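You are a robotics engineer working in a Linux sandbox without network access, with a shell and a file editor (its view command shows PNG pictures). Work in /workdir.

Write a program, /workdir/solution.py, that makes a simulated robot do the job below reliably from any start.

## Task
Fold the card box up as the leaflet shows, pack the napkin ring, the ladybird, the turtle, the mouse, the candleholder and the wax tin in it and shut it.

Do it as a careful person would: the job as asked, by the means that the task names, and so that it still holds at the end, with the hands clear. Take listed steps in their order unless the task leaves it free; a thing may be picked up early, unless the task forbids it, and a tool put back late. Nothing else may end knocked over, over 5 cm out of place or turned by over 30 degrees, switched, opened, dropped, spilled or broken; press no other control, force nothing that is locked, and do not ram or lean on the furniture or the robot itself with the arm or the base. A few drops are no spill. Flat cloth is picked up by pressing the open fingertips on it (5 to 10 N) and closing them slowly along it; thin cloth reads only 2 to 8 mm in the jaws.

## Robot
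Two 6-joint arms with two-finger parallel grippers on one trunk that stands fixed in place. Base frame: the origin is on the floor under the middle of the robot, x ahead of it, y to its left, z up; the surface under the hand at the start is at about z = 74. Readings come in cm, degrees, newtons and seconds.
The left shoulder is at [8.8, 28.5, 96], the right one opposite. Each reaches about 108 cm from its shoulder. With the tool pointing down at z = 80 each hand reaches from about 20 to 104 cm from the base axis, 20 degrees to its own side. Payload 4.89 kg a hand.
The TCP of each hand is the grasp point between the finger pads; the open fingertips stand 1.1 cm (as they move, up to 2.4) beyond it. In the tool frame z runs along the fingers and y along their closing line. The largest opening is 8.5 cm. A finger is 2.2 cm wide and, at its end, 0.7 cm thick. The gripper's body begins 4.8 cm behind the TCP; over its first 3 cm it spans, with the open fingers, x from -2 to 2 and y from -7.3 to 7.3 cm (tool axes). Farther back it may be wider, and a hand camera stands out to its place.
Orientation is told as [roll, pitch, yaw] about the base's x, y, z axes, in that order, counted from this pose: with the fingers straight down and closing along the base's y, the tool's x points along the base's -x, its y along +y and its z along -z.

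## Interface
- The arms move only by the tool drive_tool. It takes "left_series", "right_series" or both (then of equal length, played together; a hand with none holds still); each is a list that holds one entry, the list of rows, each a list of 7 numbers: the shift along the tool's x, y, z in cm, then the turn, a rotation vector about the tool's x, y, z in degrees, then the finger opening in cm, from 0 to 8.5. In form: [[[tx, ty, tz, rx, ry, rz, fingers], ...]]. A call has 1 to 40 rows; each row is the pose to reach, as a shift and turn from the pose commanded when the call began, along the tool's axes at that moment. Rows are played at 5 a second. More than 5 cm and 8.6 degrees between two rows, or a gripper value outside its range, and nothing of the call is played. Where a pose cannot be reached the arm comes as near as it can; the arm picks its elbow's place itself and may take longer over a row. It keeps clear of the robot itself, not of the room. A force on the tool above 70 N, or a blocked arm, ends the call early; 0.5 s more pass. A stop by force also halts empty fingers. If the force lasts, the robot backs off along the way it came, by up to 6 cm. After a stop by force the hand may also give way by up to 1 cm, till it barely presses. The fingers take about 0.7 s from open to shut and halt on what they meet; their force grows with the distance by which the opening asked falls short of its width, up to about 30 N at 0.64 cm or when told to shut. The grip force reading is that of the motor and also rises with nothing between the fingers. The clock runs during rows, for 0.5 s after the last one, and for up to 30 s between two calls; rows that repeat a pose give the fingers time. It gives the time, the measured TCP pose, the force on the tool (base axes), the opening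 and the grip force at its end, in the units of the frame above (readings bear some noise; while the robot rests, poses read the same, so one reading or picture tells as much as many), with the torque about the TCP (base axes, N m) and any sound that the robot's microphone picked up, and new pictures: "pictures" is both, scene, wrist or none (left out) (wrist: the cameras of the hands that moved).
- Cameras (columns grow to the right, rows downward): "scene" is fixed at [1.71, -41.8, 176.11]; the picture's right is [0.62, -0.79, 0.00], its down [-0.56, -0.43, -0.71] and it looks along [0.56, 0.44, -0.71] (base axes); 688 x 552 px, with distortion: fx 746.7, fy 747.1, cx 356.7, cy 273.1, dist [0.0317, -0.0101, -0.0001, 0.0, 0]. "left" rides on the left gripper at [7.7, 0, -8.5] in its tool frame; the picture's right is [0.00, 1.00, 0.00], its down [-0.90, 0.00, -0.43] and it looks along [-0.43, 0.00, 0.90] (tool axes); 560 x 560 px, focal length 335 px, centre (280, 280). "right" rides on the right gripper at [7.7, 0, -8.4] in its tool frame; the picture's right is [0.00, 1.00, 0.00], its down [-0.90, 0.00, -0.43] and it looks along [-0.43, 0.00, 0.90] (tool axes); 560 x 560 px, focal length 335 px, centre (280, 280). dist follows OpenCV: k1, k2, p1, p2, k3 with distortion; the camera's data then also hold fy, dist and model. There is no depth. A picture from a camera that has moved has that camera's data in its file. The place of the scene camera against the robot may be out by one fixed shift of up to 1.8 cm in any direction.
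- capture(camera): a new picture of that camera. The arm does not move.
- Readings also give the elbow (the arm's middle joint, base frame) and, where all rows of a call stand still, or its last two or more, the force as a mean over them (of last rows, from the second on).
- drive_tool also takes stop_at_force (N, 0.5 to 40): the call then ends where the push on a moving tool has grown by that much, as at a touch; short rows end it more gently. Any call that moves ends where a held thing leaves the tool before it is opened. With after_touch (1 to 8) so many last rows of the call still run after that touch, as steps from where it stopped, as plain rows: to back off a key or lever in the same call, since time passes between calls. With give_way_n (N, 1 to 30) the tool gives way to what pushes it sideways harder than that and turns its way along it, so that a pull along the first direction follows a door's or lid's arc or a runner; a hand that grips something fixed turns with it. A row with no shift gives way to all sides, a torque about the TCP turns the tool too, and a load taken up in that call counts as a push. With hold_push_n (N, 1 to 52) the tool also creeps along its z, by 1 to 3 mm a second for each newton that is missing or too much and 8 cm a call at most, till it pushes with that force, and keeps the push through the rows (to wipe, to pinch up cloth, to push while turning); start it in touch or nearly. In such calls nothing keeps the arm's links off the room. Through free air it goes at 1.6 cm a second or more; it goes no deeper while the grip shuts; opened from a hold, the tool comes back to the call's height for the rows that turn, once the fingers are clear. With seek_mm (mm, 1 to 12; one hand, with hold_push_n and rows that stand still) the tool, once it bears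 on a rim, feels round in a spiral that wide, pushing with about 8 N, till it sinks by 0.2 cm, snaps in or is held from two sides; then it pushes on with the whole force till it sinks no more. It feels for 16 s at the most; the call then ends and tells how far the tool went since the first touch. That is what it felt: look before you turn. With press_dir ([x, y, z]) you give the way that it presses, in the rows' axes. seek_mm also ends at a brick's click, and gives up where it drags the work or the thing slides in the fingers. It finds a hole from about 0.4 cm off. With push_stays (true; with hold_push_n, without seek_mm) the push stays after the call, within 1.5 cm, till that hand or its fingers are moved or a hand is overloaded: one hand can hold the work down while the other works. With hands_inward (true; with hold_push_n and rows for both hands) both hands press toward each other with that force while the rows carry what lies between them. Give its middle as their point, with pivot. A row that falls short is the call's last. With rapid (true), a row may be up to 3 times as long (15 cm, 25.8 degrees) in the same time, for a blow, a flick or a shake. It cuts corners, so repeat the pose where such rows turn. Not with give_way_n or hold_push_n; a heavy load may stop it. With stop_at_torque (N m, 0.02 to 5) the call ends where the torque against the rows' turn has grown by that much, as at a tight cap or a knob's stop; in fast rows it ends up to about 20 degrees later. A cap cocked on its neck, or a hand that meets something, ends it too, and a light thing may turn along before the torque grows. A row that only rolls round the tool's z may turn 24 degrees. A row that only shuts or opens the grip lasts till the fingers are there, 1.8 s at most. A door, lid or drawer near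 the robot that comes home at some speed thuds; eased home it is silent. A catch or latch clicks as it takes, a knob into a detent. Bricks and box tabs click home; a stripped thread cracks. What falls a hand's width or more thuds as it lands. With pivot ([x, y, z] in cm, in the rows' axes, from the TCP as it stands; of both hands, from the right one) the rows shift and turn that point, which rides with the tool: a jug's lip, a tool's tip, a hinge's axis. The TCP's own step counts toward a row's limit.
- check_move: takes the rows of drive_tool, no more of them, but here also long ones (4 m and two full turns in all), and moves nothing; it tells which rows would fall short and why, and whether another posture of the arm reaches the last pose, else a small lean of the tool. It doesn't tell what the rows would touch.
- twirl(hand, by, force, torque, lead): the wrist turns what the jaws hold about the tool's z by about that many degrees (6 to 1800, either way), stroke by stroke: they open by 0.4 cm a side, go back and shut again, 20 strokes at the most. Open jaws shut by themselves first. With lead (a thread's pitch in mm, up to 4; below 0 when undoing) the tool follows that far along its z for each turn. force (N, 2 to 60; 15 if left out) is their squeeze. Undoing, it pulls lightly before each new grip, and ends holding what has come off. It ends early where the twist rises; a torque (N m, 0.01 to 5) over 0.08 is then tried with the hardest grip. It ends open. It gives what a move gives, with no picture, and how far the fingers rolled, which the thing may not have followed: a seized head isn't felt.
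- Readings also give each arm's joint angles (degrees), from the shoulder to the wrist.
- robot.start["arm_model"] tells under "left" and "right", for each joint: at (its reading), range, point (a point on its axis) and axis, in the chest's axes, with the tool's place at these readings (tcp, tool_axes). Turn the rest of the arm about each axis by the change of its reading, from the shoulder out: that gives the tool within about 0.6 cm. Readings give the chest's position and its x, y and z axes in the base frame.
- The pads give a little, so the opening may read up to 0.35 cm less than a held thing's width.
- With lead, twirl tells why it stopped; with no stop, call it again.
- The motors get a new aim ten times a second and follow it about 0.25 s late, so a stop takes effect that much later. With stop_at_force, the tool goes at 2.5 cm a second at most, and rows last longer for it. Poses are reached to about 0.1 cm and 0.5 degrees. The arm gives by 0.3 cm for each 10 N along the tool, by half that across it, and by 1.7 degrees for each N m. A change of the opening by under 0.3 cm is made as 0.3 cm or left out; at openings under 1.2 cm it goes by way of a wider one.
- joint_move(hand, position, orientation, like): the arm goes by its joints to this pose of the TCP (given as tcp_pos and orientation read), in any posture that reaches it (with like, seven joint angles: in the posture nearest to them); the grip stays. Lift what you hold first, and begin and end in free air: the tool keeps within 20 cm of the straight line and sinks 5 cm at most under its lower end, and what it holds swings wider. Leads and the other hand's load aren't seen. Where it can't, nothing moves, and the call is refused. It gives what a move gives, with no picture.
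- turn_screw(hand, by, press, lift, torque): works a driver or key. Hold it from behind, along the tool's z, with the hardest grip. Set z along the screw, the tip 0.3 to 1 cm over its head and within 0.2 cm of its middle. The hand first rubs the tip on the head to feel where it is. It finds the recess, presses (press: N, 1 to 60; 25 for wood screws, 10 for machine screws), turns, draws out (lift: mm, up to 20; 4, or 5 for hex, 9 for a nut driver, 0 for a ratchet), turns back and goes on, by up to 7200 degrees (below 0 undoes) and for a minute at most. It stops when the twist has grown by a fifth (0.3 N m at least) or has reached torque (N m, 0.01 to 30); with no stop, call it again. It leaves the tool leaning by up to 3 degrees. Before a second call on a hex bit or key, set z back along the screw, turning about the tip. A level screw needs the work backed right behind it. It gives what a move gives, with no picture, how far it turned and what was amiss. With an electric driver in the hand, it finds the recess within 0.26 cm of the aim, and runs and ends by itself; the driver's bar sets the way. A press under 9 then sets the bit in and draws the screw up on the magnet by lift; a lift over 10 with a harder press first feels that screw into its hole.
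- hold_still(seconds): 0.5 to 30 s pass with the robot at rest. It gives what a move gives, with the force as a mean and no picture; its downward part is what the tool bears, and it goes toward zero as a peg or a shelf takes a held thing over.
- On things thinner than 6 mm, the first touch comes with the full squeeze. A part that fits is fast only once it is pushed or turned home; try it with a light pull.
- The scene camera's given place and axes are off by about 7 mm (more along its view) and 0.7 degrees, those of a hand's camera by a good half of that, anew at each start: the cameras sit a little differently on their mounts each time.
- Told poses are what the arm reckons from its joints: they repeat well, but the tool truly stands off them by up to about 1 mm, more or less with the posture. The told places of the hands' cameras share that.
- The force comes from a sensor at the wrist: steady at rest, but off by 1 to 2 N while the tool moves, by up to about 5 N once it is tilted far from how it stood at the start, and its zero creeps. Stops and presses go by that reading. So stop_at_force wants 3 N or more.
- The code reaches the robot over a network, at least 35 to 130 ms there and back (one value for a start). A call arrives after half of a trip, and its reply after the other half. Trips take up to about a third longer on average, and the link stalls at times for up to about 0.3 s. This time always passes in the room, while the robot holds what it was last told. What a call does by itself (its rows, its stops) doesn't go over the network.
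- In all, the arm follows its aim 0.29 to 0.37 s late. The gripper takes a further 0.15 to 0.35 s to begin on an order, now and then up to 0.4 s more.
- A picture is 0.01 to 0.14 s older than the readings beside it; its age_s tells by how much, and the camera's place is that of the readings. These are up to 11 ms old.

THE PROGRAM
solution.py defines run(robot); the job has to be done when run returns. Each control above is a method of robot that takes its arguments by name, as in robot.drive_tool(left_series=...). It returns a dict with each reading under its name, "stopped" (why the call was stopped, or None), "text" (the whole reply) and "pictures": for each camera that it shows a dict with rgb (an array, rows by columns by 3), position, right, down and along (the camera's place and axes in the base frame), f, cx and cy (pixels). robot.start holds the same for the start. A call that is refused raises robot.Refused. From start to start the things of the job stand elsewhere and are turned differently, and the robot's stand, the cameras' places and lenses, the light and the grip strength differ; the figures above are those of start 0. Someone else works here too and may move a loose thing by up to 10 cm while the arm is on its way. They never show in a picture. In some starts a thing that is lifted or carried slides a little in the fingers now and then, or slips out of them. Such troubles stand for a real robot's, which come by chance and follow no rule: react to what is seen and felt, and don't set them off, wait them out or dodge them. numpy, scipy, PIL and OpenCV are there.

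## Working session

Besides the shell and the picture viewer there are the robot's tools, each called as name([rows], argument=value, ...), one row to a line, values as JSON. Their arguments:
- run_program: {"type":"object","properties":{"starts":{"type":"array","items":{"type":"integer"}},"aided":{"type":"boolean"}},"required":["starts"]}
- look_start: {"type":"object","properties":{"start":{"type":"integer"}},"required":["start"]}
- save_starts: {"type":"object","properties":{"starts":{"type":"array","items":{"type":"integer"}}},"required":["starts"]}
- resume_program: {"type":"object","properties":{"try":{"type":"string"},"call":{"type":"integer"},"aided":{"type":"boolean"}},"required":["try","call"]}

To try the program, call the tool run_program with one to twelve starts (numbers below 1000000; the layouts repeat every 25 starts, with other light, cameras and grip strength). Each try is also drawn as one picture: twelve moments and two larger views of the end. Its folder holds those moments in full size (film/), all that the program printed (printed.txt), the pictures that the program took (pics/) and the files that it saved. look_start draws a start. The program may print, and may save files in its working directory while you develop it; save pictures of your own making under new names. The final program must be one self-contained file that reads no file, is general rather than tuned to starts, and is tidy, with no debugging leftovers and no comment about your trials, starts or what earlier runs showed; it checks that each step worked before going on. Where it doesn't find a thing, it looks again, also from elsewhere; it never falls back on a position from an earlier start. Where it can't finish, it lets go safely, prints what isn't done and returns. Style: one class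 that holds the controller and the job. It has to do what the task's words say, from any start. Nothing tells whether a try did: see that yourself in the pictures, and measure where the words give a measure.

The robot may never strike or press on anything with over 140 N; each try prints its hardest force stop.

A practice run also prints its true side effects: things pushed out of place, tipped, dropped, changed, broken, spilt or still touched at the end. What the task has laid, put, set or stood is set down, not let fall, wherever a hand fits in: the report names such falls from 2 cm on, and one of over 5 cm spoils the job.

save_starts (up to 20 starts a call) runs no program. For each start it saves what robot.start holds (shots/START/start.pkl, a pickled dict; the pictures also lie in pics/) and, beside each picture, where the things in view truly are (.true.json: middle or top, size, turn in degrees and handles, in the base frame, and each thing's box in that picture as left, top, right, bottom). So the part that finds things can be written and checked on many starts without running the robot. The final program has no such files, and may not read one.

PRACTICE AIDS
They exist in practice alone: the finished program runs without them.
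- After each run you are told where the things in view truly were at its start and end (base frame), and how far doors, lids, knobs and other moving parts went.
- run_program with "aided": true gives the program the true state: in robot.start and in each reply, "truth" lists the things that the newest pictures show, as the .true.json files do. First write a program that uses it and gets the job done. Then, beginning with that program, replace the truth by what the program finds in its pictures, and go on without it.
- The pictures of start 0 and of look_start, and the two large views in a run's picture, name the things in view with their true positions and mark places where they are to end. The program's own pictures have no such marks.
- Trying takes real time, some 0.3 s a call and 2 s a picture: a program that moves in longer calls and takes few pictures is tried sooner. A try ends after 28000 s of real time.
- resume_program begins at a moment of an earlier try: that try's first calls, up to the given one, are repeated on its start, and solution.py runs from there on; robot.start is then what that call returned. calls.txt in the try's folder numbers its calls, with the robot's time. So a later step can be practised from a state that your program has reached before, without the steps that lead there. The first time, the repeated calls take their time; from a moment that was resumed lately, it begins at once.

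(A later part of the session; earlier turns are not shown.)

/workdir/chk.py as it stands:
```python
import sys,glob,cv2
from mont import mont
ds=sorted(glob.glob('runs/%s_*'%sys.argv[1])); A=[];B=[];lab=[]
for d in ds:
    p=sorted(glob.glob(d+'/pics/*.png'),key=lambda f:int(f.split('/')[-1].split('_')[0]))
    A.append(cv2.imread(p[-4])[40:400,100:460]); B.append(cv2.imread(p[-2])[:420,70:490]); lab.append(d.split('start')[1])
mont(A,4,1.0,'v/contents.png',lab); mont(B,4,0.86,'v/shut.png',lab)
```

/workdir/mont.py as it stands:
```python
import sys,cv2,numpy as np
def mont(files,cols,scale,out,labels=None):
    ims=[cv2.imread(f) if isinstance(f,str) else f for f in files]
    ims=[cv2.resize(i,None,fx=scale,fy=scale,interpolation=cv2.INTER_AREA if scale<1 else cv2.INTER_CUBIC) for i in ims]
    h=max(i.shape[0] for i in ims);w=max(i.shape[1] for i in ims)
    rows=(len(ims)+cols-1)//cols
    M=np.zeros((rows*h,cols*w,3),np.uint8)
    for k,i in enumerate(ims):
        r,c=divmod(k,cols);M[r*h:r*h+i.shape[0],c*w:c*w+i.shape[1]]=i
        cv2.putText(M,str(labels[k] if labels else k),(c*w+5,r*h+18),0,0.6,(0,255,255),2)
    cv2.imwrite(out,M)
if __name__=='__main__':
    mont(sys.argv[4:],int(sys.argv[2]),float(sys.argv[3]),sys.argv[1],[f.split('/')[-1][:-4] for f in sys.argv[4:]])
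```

run_program(starts=[212,213,214,215,216,217,218,219,220,221,222,223], aided=false)

```text
start 212: the program ran to its end; ended at 1185 s after 548 calls; force stops 0; side effects: none; picture: runs/093_start212/film.png
truly, at the start (base frame, cm): card box middle [80.4, 9.1, 74.1], turned -1.0 degrees; napkin ring middle [84.5, -16.5, 75.0], turned 4.0 degrees; card box inside top [80.4, 9.2, 74.3], turned -1.0 degrees; ladybird middle [82.9, -24.9, 74.9], turned -73.0 degrees; turtle middle [103.0, -0.8, 74.9], turned -39.0 degrees; mouse middle [92.3, -23.2, 75.0], turned 148.0 degrees; candleholder middle [74.4, -24.2, 75.0], turned 23.0 degrees; wax tin middle [110.3, -23.8, 74.9], turned -23.0 degrees; card box left side middle [68.8, 9.2, 74.1], turned to -0.0 degrees (shut 90.0, open 0.0); card box left back ear middle [69.0, 20.2, 74.1], turned to 0.0 degrees (shut 90.0, open 0.0); card box back wall middle [80.5, 20.1, 74.1], turned to -0.0 degrees (shut 90.0, open 0.0); card box left front ear middle [68.7, -2.0, 74.1], turned to -0.0 degrees (shut 90.0, open 0.0); card box left lid wing middle [70.1, 31.2, 74.1], turned to 0.0 degrees (shut 90.0, open 0.0); tray middle [84.0, -39.5, 75.2], turned -90.0 degrees; card box front wall middle [80.2, -2.0, 74.1], turned to -0.0 degrees (shut 90.0, open 0.0); card box lid middle [80.7, 30.7, 74.1], turned to 0.0 degrees (shut 90.0, open 0.0)
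truly, at the end (base frame, cm): tray middle [84.0, -39.5, 75.2], turned -90.0 degrees; card box wall top middle [78.6, -3.6, 79.0], turned to 83.9 degrees (shut 90.0, open 0.0); card box front wall middle [78.6, -3.9, 76.6], turned to 89.4 degrees (shut 90.0, open 0.0); card box inner wall middle [78.6, -3.2, 76.7], turned to 95.2 degrees (shut 90.0, open 0.0)
truly, parts that move: card box left side turns from 90 (shut) to 0 (open) degrees: -0 at the start, -0.2 to 158.6 on the way, 89.9 at the end; card box left back ear turns from 90 (shut) to 0 (open) degrees: 0 at the start, -71.1 to 168.4 on the way, 90 at the end; card box back wall turns from 90 (shut) to 0 (open) degrees: -0 at the start, -0.2 to 90.7 on the way, 87.4 at the end; card box left front ear turns from 90 (shut) to 0 (open) degrees: -0 at the start, -71.2 to 157.2 on the way, 89.6 at the end; card box left lid wing turns from 90 (shut) to 0 (open) degrees: 0 at the start, 0 to 157.6 on the way, 91.3 at the end; card box front wall turns from 90 (shut) to 0 (open) degrees: -0 at the start, -0.1 to 90.6 on the way, 89.4 at the end; card box lid turns from 90 (shut) to 0 (open) degrees: 0 at the start, -0.2 to 92.7 on the way, 92.7 at the end; card box inner wall turns from 90 (shut) to 0 (open) degrees: 0 at the start, 0 to 109.1 on the way, 95.2 at the end
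Trying to pack the napkin ring: stopped in row 19 (right hand): the held thing left the tool; the commanded pose is now the measured one.
Trying to pack the turtle: stopped in row 28 (right hand): the held thing left the tool; the commanded pose is now the measured one.
The box is packed and shut.

start 213: the program ran to its end; ended at 1026 s after 473 calls; force stops 0; side effects: none; picture: runs/093_start213/film.png
truly, at the start (base frame, cm): card box middle [79.5, 12.1, 74.1], turned 6.0 degrees; napkin ring middle [82.4, -25.5, 75.0], turned 179.0 degrees; card box inside top [79.5, 12.3, 74.3], turned 6.0 degrees; ladybird middle [70.7, -15.5, 74.9], turned 25.0 degrees; turtle middle [86.5, -18.7, 74.9], turned 11.0 degrees; mouse middle [100.5, -25.3, 75.0], turned -162.0 degrees; candleholder middle [87.4, -12.8, 75.0], turned -96.0 degrees; wax tin middle [94.9, -16.5, 74.9], turned -22.0 degrees; tray middle [74.0, -39.5, 75.2], turned -90.0 degrees; card box left back ear middle [66.8, 21.7, 74.1], turned to 0.0 degrees (shut 90.0, open 0.0); card box left side middle [68.0, 10.8, 74.1], turned to 0.0 degrees (shut 90.0, open 0.0); card box left lid wing middle [66.6, 32.7, 74.1], turned to 0.0 degrees (shut 90.0, open 0.0); card box back wall middle [78.3, 23.1, 74.1], turned to -0.0 degrees (shut 90.0, open 0.0); card box lid middle [77.1, 33.6, 74.1], turned to 0.0 degrees (shut 90.0, open 0.0); card box left front ear middle [69.3, -0.4, 74.1], turned to -0.0 degrees (shut 90.0, open 0.0); card box lid flap middle [76.0, 43.6, 74.1], turned to 0.0 degrees (shut 90.0, open 0.0)
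truly, at the end (base frame, cm): tray middle [74.0, -39.5, 75.2], turned -90.0 degrees; card box wall top middle [69.1, 1.1, 79.0], turned to 83.2 degrees (shut 90.0, open 0.0); card box front wall middle [69.1, 0.7, 76.6], turned to 89.4 degrees (shut 90.0, open 0.0); card box inner wall middle [69.1, 1.5, 76.7], turned to 95.8 degrees (shut 90.0, open 0.0); card box back wall middle [69.0, 18.2, 76.6], turned to 87.4 degrees (shut 90.0, open 0.0)
truly, parts that move: card box left back ear turns from 90 (shut) to 0 (open) degrees: 0 at the start, -73.4 to 165.6 on the way, 89.4 at the end; card box left side turns from 90 (shut) to 0 (open) degrees: 0 at the start, 0 to 159.3 on the way, 89.8 at the end; card box left lid wing turns from 90 (shut) to 0 (open) degrees: 0 at the start, 0 to 159.2 on the way, 91.7 at the end; card box back wall turns from 90 (shut) to 0 (open) degrees: -0 at the start, -0.2 to 90.7 on the way, 87.4 at the end; card box lid turns from 90 (shut) to 0 (open) degrees: 0 at the start, -0.3 to 92.7 on the way, 92.7 at the end; card box left front ear turns from 90 (shut) to 0 (open) degrees: -0 at the start, -73.4 to 156.3 on the way, 89.6 at the end; card box lid flap turns from 90 (shut) to 0 (open) degrees: 0 at the start, 0 to 106.2 on the way, 86.9 at the end; card box right back ear turns from 90 (shut) to 0 (open) degrees: 0 at the start, -66 to 163.6 on the way, 89.4 at the end
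The box is packed and shut.

start 214: the program ran to its end; ended at 1040 s after 473 calls; force stops 0; side effects: none; picture: runs/093_start214/film.png
truly, at the start (base frame, cm): card box middle [79.3, 12.4, 74.1], turned -6.0 degrees; napkin ring middle [81.1, -16.4, 75.0], turned 125.0 degrees; card box inside top [79.3, 12.6, 74.3], turned -6.0 degrees; ladybird middle [78.0, -25.3, 74.9], turned -106.0 degrees; turtle middle [87.9, -33.6, 74.9], turned 176.0 degrees; mouse middle [99.0, -27.5, 75.0], turned -169.0 degrees; candleholder middle [66.6, -10.0, 75.0], turned 33.0 degrees; wax tin middle [88.4, -13.3, 74.9], turned 110.0 degrees; card box left side middle [67.8, 13.6, 74.1], turned to 0.0 degrees (shut 90.0, open 0.0); card box left back ear middle [69.0, 24.6, 74.1], turned to 0.0 degrees (shut 90.0, open 0.0); card box left front ear middle [66.6, 2.5, 74.1], turned to -0.0 degrees (shut 90.0, open 0.0); tray middle [74.0, -39.5, 75.2], turned -90.0 degrees; card box left lid wing middle [71.2, 35.3, 74.1], turned to 0.0 degrees (shut 90.0, open 0.0); card box back wall middle [80.5, 23.4, 74.1], turned to -0.0 degrees (shut 90.0, open 0.0); card box front wall middle [78.1, 1.4, 74.1], turned to -0.0 degrees (shut 90.0, open 0.0); card box wall top middle [77.8, -1.3, 74.1], turned to -0.0 degrees (shut 90.0, open 0.0)
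truly, at the end (base frame, cm): tray middle [74.0, -39.5, 75.2], turned -90.0 degrees; card box wall top middle [69.1, 1.3, 79.0], turned to 86.9 degrees (shut 90.0, open 0.0); card box front wall middle [69.1, 0.9, 76.6], turned to 89.4 degrees (shut 90.0, open 0.0); card box back wall middle [69.1, 18.4, 76.6], turned to 87.4 degrees (shut 90.0, open 0.0); card box inner wall middle [69.1, 1.6, 76.6], turned to 92.3 degrees (shut 90.0, open 0.0)
truly, parts that move: card box left side turns from 90 (shut) to 0 (open) degrees: 0 at the start, 0 to 159 on the way, 90 at the end; card box left back ear turns from 90 (shut) to 0 (open) degrees: 0 at the start, -72.5 to 159.5 on the way, 89.4 at the end; card box left front ear turns from 90 (shut) to 0 (open) degrees: -0 at the start, -72.6 to 156.4 on the way, 89.6 at the end; card box left lid wing turns from 90 (shut) to 0 (open) degrees: 0 at the start, 0 to 159.8 on the way, 92.4 at the end; card box back wall turns from 90 (shut) to 0 (open) degrees: -0 at the start, -0.2 to 90.6 on the way, 87.4 at the end; card box front wall turns from 90 (shut) to 0 (open) degrees: -0 at the start, -0.1 to 90.6 on the way, 89.4 at the end; card box wall top turns from 90 (shut) to 0 (open) degrees: -0 at the start, -0.1 to 98.1 on the way, 86.9 at the end; card box lid turns from 90 (shut) to 0 (open) degrees: 0 at the start, -0.5 to 92.8 on the way, 92.8 at the end
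Trying to pack the napkin ring: the napkin ring is not properly in the fingers.
The box is packed and shut.

start 215: the program ran to its end; ended at 1156 s after 527 calls; force stops 0; side effects: none; picture: runs/093_start215/film.png
truly, at the start (base frame, cm): card box middle [79.8, 25.3, 74.1], turned 13.0 degrees; napkin ring middle [66.6, -11.0, 75.0], turned 62.0 degrees; card box inside top [79.7, 25.5, 74.3], turned 13.0 degrees; ladybird middle [90.8, -7.4, 74.9], turned -25.0 degrees; turtle middle [95.8, 4.9, 74.9], turned -114.0 degrees; mouse middle [81.8, -3.4, 75.0], turned -53.0 degrees; candleholder middle [85.4, -18.9, 75.0], turned -145.0 degrees; wax tin middle [70.5, -1.3, 74.9], turned -67.0 degrees; card box left back ear middle [66.1, 33.5, 74.1], turned to 0.0 degrees (shut 90.0, open 0.0); card box left lid wing middle [64.6, 44.4, 74.1], turned to 0.0 degrees (shut 90.0, open 0.0); card box left side middle [68.5, 22.8, 74.1], turned to 0.0 degrees (shut 90.0, open 0.0); card box back wall middle [77.3, 36.1, 74.1], turned to -0.0 degrees (shut 90.0, open 0.0); card box lid middle [75.0, 46.4, 74.1], turned to 0.0 degrees (shut 90.0, open 0.0); tray middle [74.0, -24.5, 75.2], turned -90.0 degrees; card box lid flap middle [72.8, 56.3, 74.1], turned to 0.0 degrees (shut 90.0, open 0.0); card box left front ear middle [71.0, 11.8, 74.1], turned to -0.0 degrees (shut 90.0, open 0.0)
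truly, at the end (base frame, cm): tray middle [74.0, -24.5, 75.2], turned -90.0 degrees; card box back wall middle [69.1, 22.6, 76.6], turned to 87.4 degrees (shut 90.0, open 0.0)
truly, parts that move: card box left back ear turns from 90 (shut) to 0 (open) degrees: 0 at the start, -72.9 to 160.7 on the way, 89.4 at the end; card box left lid wing turns from 90 (shut) to 0 (open) degrees: 0 at the start, -0.1 to 160.4 on the way, 93 at the end; card box left side turns from 90 (shut) to 0 (open) degrees: 0 at the start, -0.1 to 159.1 on the way, 90.2 at the end; card box back wall turns from 90 (shut) to 0 (open) degrees: -0 at the start, -0.2 to 90.6 on the way, 87.4 at the end; card box lid turns from 90 (shut) to 0 (open) degrees: 0 at the start, -0.3 to 92.6 on the way, 92.6 at the end; card box lid flap turns from 90 (shut) to 0 (open) degrees: 0 at the start, 0 to 103.4 on the way, 87 at the end; card box left front ear turns from 90 (shut) to 0 (open) degrees: -0 at the start, -72.9 to 156 on the way, 89.6 at the end; card box front wall turns from 90 (shut) to 0 (open) degrees: -0 at the start, -0.1 to 90.6 on the way, 89.5 at the end
Trying to pack the mouse: the mouse is not where it was.
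The box is packed and shut.

start 216: the program ran to its end; ended at 1181 s after 549 calls; force stops 0; side effects: none; picture: runs/093_start216/film.png
truly, at the start (base frame, cm): card box middle [84.4, 24.1, 74.1], turned 34.0 degrees; napkin ring middle [96.8, -8.6, 75.0], turned -41.0 degrees; card box inside top [84.3, 24.2, 74.3], turned 34.0 degrees; ladybird middle [74.3, -11.5, 74.9], turned -47.0 degrees; turtle middle [67.4, 9.4, 74.9], turned -96.0 degrees; mouse middle [85.4, -8.7, 75.0], turned 37.0 degrees; candleholder middle [75.2, 6.0, 75.0], turned 134.0 degrees; wax tin middle [74.5, -4.0, 74.9], turned 163.0 degrees; card box left back ear middle [68.6, 26.9, 74.1], turned to 0.0 degrees (shut 90.0, open 0.0); card box left lid wing middle [63.4, 36.5, 74.1], turned to 0.0 degrees (shut 90.0, open 0.0); card box left side middle [74.7, 17.7, 74.1], turned to 0.0 degrees (shut 90.0, open 0.0); card box back wall middle [78.2, 33.3, 74.1], turned to -0.0 degrees (shut 90.0, open 0.0); card box lid middle [72.4, 42.1, 74.1], turned to 0.0 degrees (shut 90.0, open 0.0); card box lid flap middle [66.8, 50.5, 74.1], turned to 0.0 degrees (shut 90.0, open 0.0); card box left front ear middle [81.0, 8.3, 74.1], turned to -0.0 degrees (shut 90.0, open 0.0); tray middle [74.0, -24.5, 75.2], turned -90.0 degrees
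truly, at the end (base frame, cm): tray middle [74.0, -24.5, 75.2], turned -90.0 degrees; card box back wall middle [69.2, 20.4, 76.6], turned to 87.3 degrees (shut 90.0, open 0.0)
truly, parts that move: card box left back ear turns from 90 (shut) to 0 (open) degrees: 0 at the start, -71.2 to 164.3 on the way, 89.4 at the end; card box left lid wing turns from 90 (shut) to 0 (open) degrees: 0 at the start, 0 to 159.2 on the way, 91.5 at the end; card box left side turns from 90 (shut) to 0 (open) degrees: 0 at the start, 0 to 158.6 on the way, 89.8 at the end; card box back wall turns from 90 (shut) to 0 (open) degrees: -0 at the start, -0.2 to 90.6 on the way, 87.3 at the end; card box lid turns from 90 (shut) to 0 (open) degrees: 0 at the start, -0.5 to 92.6 on the way, 92.6 at the end; card box lid flap turns from 90 (shut) to 0 (open) degrees: 0 at the start, 0 to 103.7 on the way, 86.9 at the end; card box left front ear turns from 90 (shut) to 0 (open) degrees: -0 at the start, -71.3 to 155.9 on the way, 89.6 at the end; card box front wall turns from 90 (shut) to 0 (open) degrees: -0 at the start, -0.1 to 90.5 on the way, 89.5 at the end
Trying to stand the near side up: the turtle is not properly in the fingers.
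The box is packed and shut.

start 217: the program ran to its end; ended at 1117 s after 497 calls; force stops 0; side effects: none; picture: runs/093_start217/film.png
truly, at the start (base frame, cm): card box middle [78.7, 22.1, 74.1], turned 28.0 degrees; napkin ring middle [99.8, -23.6, 75.0], turned 30.0 degrees; card box inside top [78.7, 22.3, 74.3], turned 28.0 degrees; ladybird middle [82.9, -13.4, 74.9], turned 2.0 degrees; turtle middle [89.9, -1.2, 74.9], turned -100.0 degrees; mouse middle [70.2, -10.1, 75.0], turned 176.0 degrees; candleholder middle [96.9, -5.8, 75.0], turned 157.0 degrees; wax tin middle [81.0, -6.9, 74.9], turned -130.0 degrees; card box back wall middle [73.6, 32.0, 74.1], turned to -0.0 degrees (shut 90.0, open 0.0); card box lid middle [68.7, 41.3, 74.1], turned to -0.0 degrees (shut 90.0, open 0.0); card box left back ear middle [63.4, 26.6, 74.1], turned to 0.0 degrees (shut 90.0, open 0.0); card box left lid wing middle [59.2, 36.7, 74.1], turned to 0.0 degrees (shut 90.0, open 0.0); card box right back ear middle [83.9, 37.3, 74.1], turned to 0.0 degrees (shut 90.0, open 0.0); card box right lid wing middle [77.9, 46.5, 74.1], turned to 0.0 degrees (shut 90.0, open 0.0); card box left side middle [68.5, 16.8, 74.1], turned to 0.0 degrees (shut 90.0, open 0.0); card box lid flap middle [64.1, 50.3, 74.1], turned to 0.0 degrees (shut 90.0, open 0.0)
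truly, at the end (base frame, cm): tray middle [79.0, -29.5, 75.2], turned -90.0 degrees; card box wall top middle [73.6, 1.6, 79.0], turned to 82.5 degrees (shut 90.0, open 0.0)
truly, parts that move: card box back wall turns from 90 (shut) to 0 (open) degrees: -0 at the start, -0.2 to 90.6 on the way, 87.3 at the end; card box lid turns from 90 (shut) to 0 (open) degrees: -0 at the start, -0.2 to 92.6 on the way, 92.6 at the end; card box left back ear turns from 90 (shut) to 0 (open) degrees: 0 at the start, -70.6 to 162.5 on the way, 89.4 at the end; card box left lid wing turns from 90 (shut) to 0 (open) degrees: 0 at the start, 0 to 157.6 on the way, 90.8 at the end; card box right back ear turns from 90 (shut) to 0 (open) degrees: 0 at the start, -69 to 162.4 on the way, 89.4 at the end; card box right lid wing turns from 90 (shut) to 0 (open) degrees: 0 at the start, 0 to 158.2 on the way, 91.1 at the end; card box left side turns from 90 (shut) to 0 (open) degrees: 0 at the start, 0 to 158.4 on the way, 90.2 at the end; card box lid flap turns from 90 (shut) to 0 (open) degrees: 0 at the start, 0 to 101.9 on the way, 87 at the end
The box is packed and shut.

start 218: the program ran to its end; ended at 1019 s after 466 calls; force stops 0; side effects: none; picture: runs/093_start218/film.png
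truly, at the start (base frame, cm): card box middle [78.0, 4.9, 74.1], turned -18.0 degrees; napkin ring middle [69.8, -18.3, 75.0], turned 31.0 degrees; card box inside top [78.0, 5.0, 74.3], turned -18.0 degrees; ladybird middle [71.9, -29.7, 74.9], turned 35.0 degrees; turtle middle [96.4, -3.9, 74.9], turned 64.0 degrees; mouse middle [94.5, -14.2, 75.0], turned -95.0 degrees; candleholder middle [79.4, -23.4, 75.0], turned 140.0 degrees; wax tin middle [87.4, -28.1, 74.9], turned 126.0 degrees; tray middle [79.0, -39.5, 75.2], turned -90.0 degrees; card box left side middle [67.0, 8.4, 74.1], turned to 0.0 degrees (shut 90.0, open 0.0); card box left back ear middle [70.3, 18.9, 74.1], turned to 0.0 degrees (shut 90.0, open 0.0); card box back wall middle [81.3, 15.4, 74.1], turned to -0.0 degrees (shut 90.0, open 0.0); card box left front ear middle [63.6, -2.3, 74.1], turned to -0.0 degrees (shut 90.0, open 0.0); card box left lid wing middle [74.6, 29.0, 74.1], turned to 0.0 degrees (shut 90.0, open 0.0); card box inner wall middle [73.0, -10.8, 74.1], turned to 0.0 degrees (shut 90.0, open 0.0); card box front wall middle [74.6, -5.7, 74.1], turned to -0.0 degrees (shut 90.0, open 0.0)
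truly, at the end (base frame, cm): card box middle [74.0, 9.6, 74.1], turned 0.0 degrees; tray middle [79.0, -39.5, 75.2], turned -90.0 degrees; card box wall top middle [74.0, 1.2, 79.0], turned to 82.6 degrees (shut 90.0, open 0.0)
truly, parts that move: card box left side turns from 90 (shut) to 0 (open) degrees: 0 at the start, 0 to 158.1 on the way, 90.2 at the end; card box left back ear turns from 90 (shut) to 0 (open) degrees: 0 at the start, -69.7 to 163.5 on the way, 89.4 at the end; card box back wall turns from 90 (shut) to 0 (open) degrees: -0 at the start, -0.2 to 90.7 on the way, 87.3 at the end; card box left front ear turns from 90 (shut) to 0 (open) degrees: -0 at the start, -69.8 to 155.5 on the way, 89.6 at the end; card box left lid wing turns from 90 (shut) to 0 (open) degrees: 0 at the start, 0 to 158.1 on the way, 91.4 at the end; card box inner wall turns from 90 (shut) to 0 (open) degrees: 0 at the start, 0 to 108.8 on the way, 96.5 at the end; card box front wall turns from 90 (shut) to 0 (open) degrees: -0 at the start, -0.1 to 90.6 on the way, 89.4 at the end; card box lid turns from 90 (shut) to 0 (open) degrees: 0 at the start, -0.2 to 92.6 on the way, 92.6 at the end
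The box is packed and shut.

start 219: the program ran to its end; ended at 1127 s after 512 calls; force stops 0; side effects: none; picture: runs/093_start219/film.png
truly, at the start (base frame, cm): card box middle [80.5, 17.2, 74.1], turned -4.0 degrees; napkin ring middle [68.4, -23.8, 75.0], turned -29.0 degrees; card box inside top [80.5, 17.3, 74.3], turned -4.0 degrees; ladybird middle [64.4, 2.4, 74.9], turned -171.0 degrees; turtle middle [81.3, -16.7, 74.9], turned 172.0 degrees; mouse middle [102.1, -18.1, 75.0], turned -5.0 degrees; candleholder middle [70.5, -13.5, 75.0], turned -162.0 degrees; wax tin middle [66.5, -5.3, 74.9], turned -99.0 degrees; card box left side middle [69.0, 18.0, 74.1], turned to 0.0 degrees (shut 90.0, open 0.0); card box left back ear middle [69.8, 29.0, 74.1], turned to 0.0 degrees (shut 90.0, open 0.0); card box left front ear middle [68.1, 6.8, 74.1], turned to -0.0 degrees (shut 90.0, open 0.0); card box back wall middle [81.3, 28.2, 74.1], turned to -0.0 degrees (shut 90.0, open 0.0); card box front wall middle [79.7, 6.1, 74.1], turned to -0.0 degrees (shut 90.0, open 0.0); card box wall top middle [79.5, 3.4, 74.1], turned to -0.0 degrees (shut 90.0, open 0.0); card box left lid wing middle [71.6, 39.8, 74.1], turned to 0.0 degrees (shut 90.0, open 0.0); card box inner wall middle [79.3, 0.7, 74.1], turned to 0.0 degrees (shut 90.0, open 0.0)
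truly, at the end (base frame, cm): tray middle [74.0, -34.5, 75.2], turned -90.0 degrees; card box wall top middle [69.2, 1.4, 79.0], turned to 83.7 degrees (shut 90.0, open 0.0); card box left back ear middle [62.6, 18.0, 76.6], turned to 89.4 degrees (shut 90.0, open 0.0); card box front wall middle [69.2, 1.0, 76.6], turned to 89.4 degrees (shut 90.0, open 0.0); card box back wall middle [69.1, 18.5, 76.6], turned to 87.3 degrees (shut 90.0, open 0.0); card box inner wall middle [69.2, 1.7, 76.7], turned to 95.4 degrees (shut 90.0, open 0.0)
truly, parts that move: card box left side turns from 90 (shut) to 0 (open) degrees: 0 at the start, -0.2 to 159.3 on the way, 89.8 at the end; card box left back ear turns from 90 (shut) to 0 (open) degrees: 0 at the start, -73.3 to 163.9 on the way, 89.4 at the end; card box left front ear turns from 90 (shut) to 0 (open) degrees: -0 at the start, -73.4 to 154.5 on the way, 89.6 at the end; card box back wall turns from 90 (shut) to 0 (open) degrees: -0 at the start, -0.2 to 90.7 on the way, 87.3 at the end; card box front wall turns from 90 (shut) to 0 (open) degrees: -0 at the start, -0.1 to 90.5 on the way, 89.4 at the end; card box wall top turns from 90 (shut) to 0 (open) degrees: -0 at the start, -0.2 to 97.7 on the way, 83.7 at the end; card box left lid wing turns from 90 (shut) to 0 (open) degrees: 0 at the start, 0 to 159.3 on the way, 91.9 at the end; card box inner wall turns from 90 (shut) to 0 (open) degrees: 0 at the start, 0 to 108.5 on the way, 95.4 at the end
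Trying to pack the mouse: the mouse is not properly in the fingers.
The box is packed and shut.

start 220: the program ran to its end; ended at 1116 s after 505 calls; force stops 0; side effects: none; picture: runs/093_start220/film.png
truly, at the start (base frame, cm): card box middle [74.0, 5.7, 74.1], turned 22.0 degrees; napkin ring middle [96.2, -22.6, 75.0], turned -117.0 degrees; card box inside top [73.9, 5.8, 74.3], turned 22.0 degrees; ladybird middle [79.4, -26.1, 74.9], turned -130.0 degrees; turtle middle [65.3, -41.7, 74.9], turned -108.0 degrees; mouse middle [83.2, -18.0, 75.0], turned -175.0 degrees; candleholder middle [100.0, -30.9, 75.0], turned -115.0 degrees; wax tin middle [68.0, -20.2, 74.9], turned -20.0 degrees; card box left side middle [63.3, 1.3, 74.1], turned to 0.0 degrees (shut 90.0, open 0.0); card box left back ear middle [59.1, 11.5, 74.1], turned to 0.0 degrees (shut 90.0, open 0.0); card box back wall middle [69.8, 15.9, 74.1], turned to -0.0 degrees (shut 90.0, open 0.0); card box left front ear middle [67.5, -9.1, 74.1], turned to -0.0 degrees (shut 90.0, open 0.0); card box front wall middle [78.2, -4.6, 74.1], turned to -0.0 degrees (shut 90.0, open 0.0); card box left lid wing middle [55.9, 22.0, 74.1], turned to 0.0 degrees (shut 90.0, open 0.0); card box wall top middle [79.2, -7.1, 74.1], turned to -0.0 degrees (shut 90.0, open 0.0); card box lid middle [65.8, 25.7, 74.1], turned to -0.0 degrees (shut 90.0, open 0.0)
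truly, at the end (base frame, cm): tray middle [74.0, -44.5, 75.2], turned -90.0 degrees; card box wall top middle [69.3, 1.2, 79.0], turned to 82.5 degrees (shut 90.0, open 0.0); card box front wall middle [69.3, 0.9, 76.6], turned to 89.4 degrees (shut 90.0, open 0.0); card box back wall middle [68.9, 18.4, 76.6], turned to 87.3 degrees (shut 90.0, open 0.0); card box inner wall middle [69.3, 1.6, 76.7], turned to 96.6 degrees (shut 90.0, open 0.0); card box lid flap middle [69.3, 2.1, 77.0], turned to 87.0 degrees (shut 90.0, open 0.0)
truly, parts that move: card box left side turns from 90 (shut) to 0 (open) degrees: 0 at the start, 0 to 159.2 on the way, 89.9 at the end; card box left back ear turns from 90 (shut) to 0 (open) degrees: 0 at the start, -73.2 to 163.3 on the way, 89.4 at the end; card box back wall turns from 90 (shut) to 0 (open) degrees: -0 at the start, -0.2 to 90.6 on the way, 87.3 at the end; card box left front ear turns from 90 (shut) to 0 (open) degrees: -0 at the start, -73.3 to 156.9 on the way, 89.6 at the end; card box front wall turns from 90 (shut) to 0 (open) degrees: -0 at the start, -0.1 to 90.5 on the way, 89.4 at the end; card box left lid wing turns from 90 (shut) to 0 (open) degrees: 0 at the start, 0 to 159 on the way, 91.6 at the end; card box wall top turns from 90 (shut) to 0 (open) degrees: -0 at the start, -0.3 to 98.4 on the way, 82.5 at the end; card box lid turns from 90 (shut) to 0 (open) degrees: -0 at the start, -0.5 to 92.6 on the way, 92.6 at the end
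Trying to stand the far side up: the far side stands at only 0 degrees.
The box is packed and shut.

start 221: the program ran to its end; ended at 992 s after 443 calls; force stops 0; side effects: none; picture: runs/093_start221/film.png
truly, at the start (base frame, cm): card box middle [79.5, 23.3, 74.1], turned -7.0 degrees; napkin ring middle [85.6, -1.4, 75.0], turned -88.0 degrees; card box inside top [79.5, 23.4, 74.3], turned -7.0 degrees; ladybird middle [69.7, -1.5, 74.9], turned -30.0 degrees; turtle middle [60.5, -25.0, 74.9], turned 105.0 degrees; mouse middle [81.3, -11.9, 75.0], turned 111.0 degrees; candleholder middle [88.1, -24.8, 75.0], turned 57.0 degrees; wax tin middle [68.0, -10.5, 74.9], turned -123.0 degrees; tray middle [74.0, -34.5, 75.2], turned -90.0 degrees; card box left front ear middle [66.6, 13.5, 74.1], turned to -0.0 degrees (shut 90.0, open 0.0); card box left side middle [68.0, 24.7, 74.1], turned to 0.0 degrees (shut 90.0, open 0.0); card box left back ear middle [69.4, 35.6, 74.1], turned to 0.0 degrees (shut 90.0, open 0.0); card box front wall middle [78.1, 12.3, 74.1], turned to -0.0 degrees (shut 90.0, open 0.0); card box wall top middle [77.8, 9.6, 74.1], turned to -0.0 degrees (shut 90.0, open 0.0); card box inner wall middle [77.4, 6.9, 74.1], turned to 0.0 degrees (shut 90.0, open 0.0); card box back wall middle [80.8, 34.3, 74.1], turned to -0.0 degrees (shut 90.0, open 0.0)
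truly, at the end (base frame, cm): card box middle [69.0, 13.6, 74.1], turned 1.0 degrees; tray middle [74.0, -34.5, 75.2], turned -90.0 degrees; card box back wall middle [68.9, 22.4, 76.6], turned to 87.3 degrees (shut 90.0, open 0.0)
truly, parts that move: card box left front ear turns from 90 (shut) to 0 (open) degrees: -0 at the start, -73.2 to 155.6 on the way, 89.6 at the end; card box left side turns from 90 (shut) to 0 (open) degrees: 0 at the start, 0 to 159.2 on the way, 89.8 at the end; card box left back ear turns from 90 (shut) to 0 (open) degrees: 0 at the start, -73.1 to 159.7 on the way, 89.4 at the end; card box front wall turns from 90 (shut) to 0 (open) degrees: -0 at the start, -0.1 to 90.5 on the way, 89.4 at the end; card box wall top turns from 90 (shut) to 0 (open) degrees: -0 at the start, -0.1 to 97.8 on the way, 83 at the end; card box inner wall turns from 90 (shut) to 0 (open) degrees: 0 at the start, 0 to 109.6 on the way, 96.1 at the end; card box back wall turns from 90 (shut) to 0 (open) degrees: -0 at the start, -0.2 to 90.7 on the way, 87.3 at the end; card box right side turns from 90 (shut) to 0 (open) degrees: 0 at the start, 0 to 157.7 on the way, 89.8 at the end
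The box is packed and shut.

start 222: the program ran to its end; ended at 1073 s after 494 calls; force stops 0; side effects: none; picture: runs/093_start222/film.png
truly, at the start (base frame, cm): card box middle [83.1, 11.3, 74.1], turned 4.0 degrees; napkin ring middle [64.6, -3.1, 75.0], turned -136.0 degrees; card box inside top [83.1, 11.4, 74.3], turned 4.0 degrees; ladybird middle [89.0, -23.9, 74.9], turned 144.0 degrees; turtle middle [68.5, -23.0, 74.9], turned 179.0 degrees; mouse middle [78.2, -19.6, 75.0], turned 147.0 degrees; candleholder middle [78.7, -11.9, 75.0], turned -4.0 degrees; wax tin middle [66.7, -17.0, 74.9], turned -97.0 degrees; tray middle [74.0, -34.5, 75.2], turned -90.0 degrees; card box left side middle [71.6, 10.4, 74.1], turned to 0.0 degrees (shut 90.0, open 0.0); card box left back ear middle [70.8, 21.4, 74.1], turned to 0.0 degrees (shut 90.0, open 0.0); card box left front ear middle [72.4, -0.8, 74.1], turned to -0.0 degrees (shut 90.0, open 0.0); card box left lid wing middle [71.0, 32.4, 74.1], turned to 0.0 degrees (shut 90.0, open 0.0); card box back wall middle [82.3, 22.3, 74.1], turned to -0.0 degrees (shut 90.0, open 0.0)
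truly, at the end (base frame, cm): tray middle [74.0, -34.5, 75.2], turned -90.0 degrees; card box back wall middle [69.0, 20.3, 76.6], turned to 87.4 degrees (shut 90.0, open 0.0); card box wall top middle [69.0, 3.2, 79.0], turned to 83.5 degrees (shut 90.0, open 0.0)
truly, parts that move: card box left side turns from 90 (shut) to 0 (open) degrees: 0 at the start, -0.2 to 159.4 on the way, 89.8 at the end; card box left back ear turns from 90 (shut) to 0 (open) degrees: 0 at the start, -73.6 to 162.9 on the way, 89.4 at the end; card box left front ear turns from 90 (shut) to 0 (open) degrees: -0 at the start, -73.7 to 154.8 on the way, 89.6 at the end; card box left lid wing turns from 90 (shut) to 0 (open) degrees: 0 at the start, 0 to 159.9 on the way, 92.3 at the end; card box back wall turns from 90 (shut) to 0 (open) degrees: -0 at the start, -0.2 to 90.7 on the way, 87.4 at the end; card box lid turns from 90 (shut) to 0 (open) degrees: 0 at the start, -0.5 to 92.7 on the way, 92.7 at the end; card box inner wall turns from 90 (shut) to 0 (open) degrees: 0 at the start, 0 to 109.3 on the way, 95.6 at the end; card box right back ear turns from 90 (shut) to 0 (open) degrees: 0 at the start, -66.6 to 165.9 on the way, 89.4 at the end
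Trying to pack the candleholder: the candleholder is not properly in the fingers.
The box is packed and shut.

start 223: the program ran to its end; ended at 1048 s after 475 calls; force stops 0; side effects: none; picture: runs/093_start223/film.png
truly, at the start (base frame, cm): card box middle [80.8, 12.1, 74.1], turned -2.0 degrees; napkin ring middle [79.5, -14.7, 75.0], turned 170.0 degrees; card box inside top [80.8, 12.3, 74.3], turned -2.0 degrees; ladybird middle [64.5, -21.3, 74.9], turned -174.0 degrees; turtle middle [96.9, -27.5, 74.9], turned -61.0 degrees; mouse middle [66.9, -9.9, 75.0], turned 34.0 degrees; candleholder middle [84.7, -30.0, 75.0], turned -27.0 degrees; wax tin middle [78.3, -21.8, 74.9], turned 16.0 degrees; card box left side middle [69.3, 12.6, 74.1], turned to 0.0 degrees (shut 90.0, open 0.0); card box left back ear middle [69.8, 23.6, 74.1], turned to 0.0 degrees (shut 90.0, open 0.0); tray middle [74.0, -39.5, 75.2], turned -90.0 degrees; card box left front ear middle [68.8, 1.4, 74.1], turned to -0.0 degrees (shut 90.0, open 0.0); card box left lid wing middle [71.2, 34.5, 74.1], turned to 0.0 degrees (shut 90.0, open 0.0); card box back wall middle [81.3, 23.2, 74.1], turned to -0.0 degrees (shut 90.0, open 0.0); card box front wall middle [80.4, 1.1, 74.1], turned to -0.0 degrees (shut 90.0, open 0.0); card box wall top middle [80.2, -1.7, 74.1], turned to -0.0 degrees (shut 90.0, open 0.0)
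truly, at the end (base frame, cm): tray middle [74.0, -39.5, 75.2], turned -90.0 degrees; card box wall top middle [69.0, 1.4, 79.0], turned to 85.9 degrees (shut 90.0, open 0.0); card box front wall middle [69.0, 1.0, 76.6], turned to 89.4 degrees (shut 90.0, open 0.0); card box back wall middle [68.9, 18.5, 76.6], turned to 87.4 degrees (shut 90.0, open 0.0); card box inner wall middle [69.0, 1.8, 76.6], turned to 93.3 degrees (shut 90.0, open 0.0)
truly, parts that move: card box left side turns from 90 (shut) to 0 (open) degrees: 0 at the start, -0.2 to 159.3 on the way, 89.8 at the end; card box left back ear turns from 90 (shut) to 0 (open) degrees: 0 at the start, -73.3 to 160.6 on the way, 89.4 at the end; card box left front ear turns from 90 (shut) to 0 (open) degrees: -0 at the start, -73.3 to 155.3 on the way, 89.6 at the end; card box left lid wing turns from 90 (shut) to 0 (open) degrees: 0 at the start, 0 to 159.9 on the way, 92.3 at the end; card box back wall turns from 90 (shut) to 0 (open) degrees: -0 at the start, -0.2 to 90.6 on the way, 87.4 at the end; card box front wall turns from 90 (shut) to 0 (open) degrees: -0 at the start, -0.1 to 90.5 on the way, 89.4 at the end; card box wall top turns from 90 (shut) to 0 (open) degrees: -0 at the start, -0.2 to 97.9 on the way, 85.9 at the end; card box lid turns from 90 (shut) to 0 (open) degrees: 0 at the start, -0.5 to 92.7 on the way, 92.7 at the end
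The box is packed and shut.
```

```bash
cd /workdir && python3 chk.py 093; for s in 212 214 215 216 219 220 222; do echo == $s; cat runs/093_start$s/printed.txt; done; ls runs/093_start212 | head -20; head -5 runs/093_start212/calls.txt
```

```text
== 212
Trying to pack the napkin ring: stopped in row 19 (right hand): the held thing left the tool; the commanded pose is now the measured one.
Trying to pack the turtle: stopped in row 28 (right hand): the held thing left the tool; the commanded pose is now the measured one.
The box is packed and shut.
== 214
Trying to pack the napkin ring: the napkin ring is not properly in the fingers.
The box is packed and shut.
== 215
Trying to pack the mouse: the mouse is not where it was.
The box is packed and shut.
== 216
Trying to stand the near side up: the turtle is not properly in the fingers.
The box is packed and shut.
== 219
Trying to pack the mouse: the mouse is not properly in the fingers.
The box is packed and shut.
== 220
Trying to stand the far side up: the far side stands at only 0 degrees.
The box is packed and shut.
== 222
Trying to pack the candleholder: the candleholder is not properly in the fingers.
The box is packed and shut.
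calls.txt
film
film.png
pics
printed.txt
solution.py
1 1.1 s drive_tool
2 2.1 s drive_tool
3 4.2 s drive_tool
4 4.2 s capture
5 4.4 s capture
```

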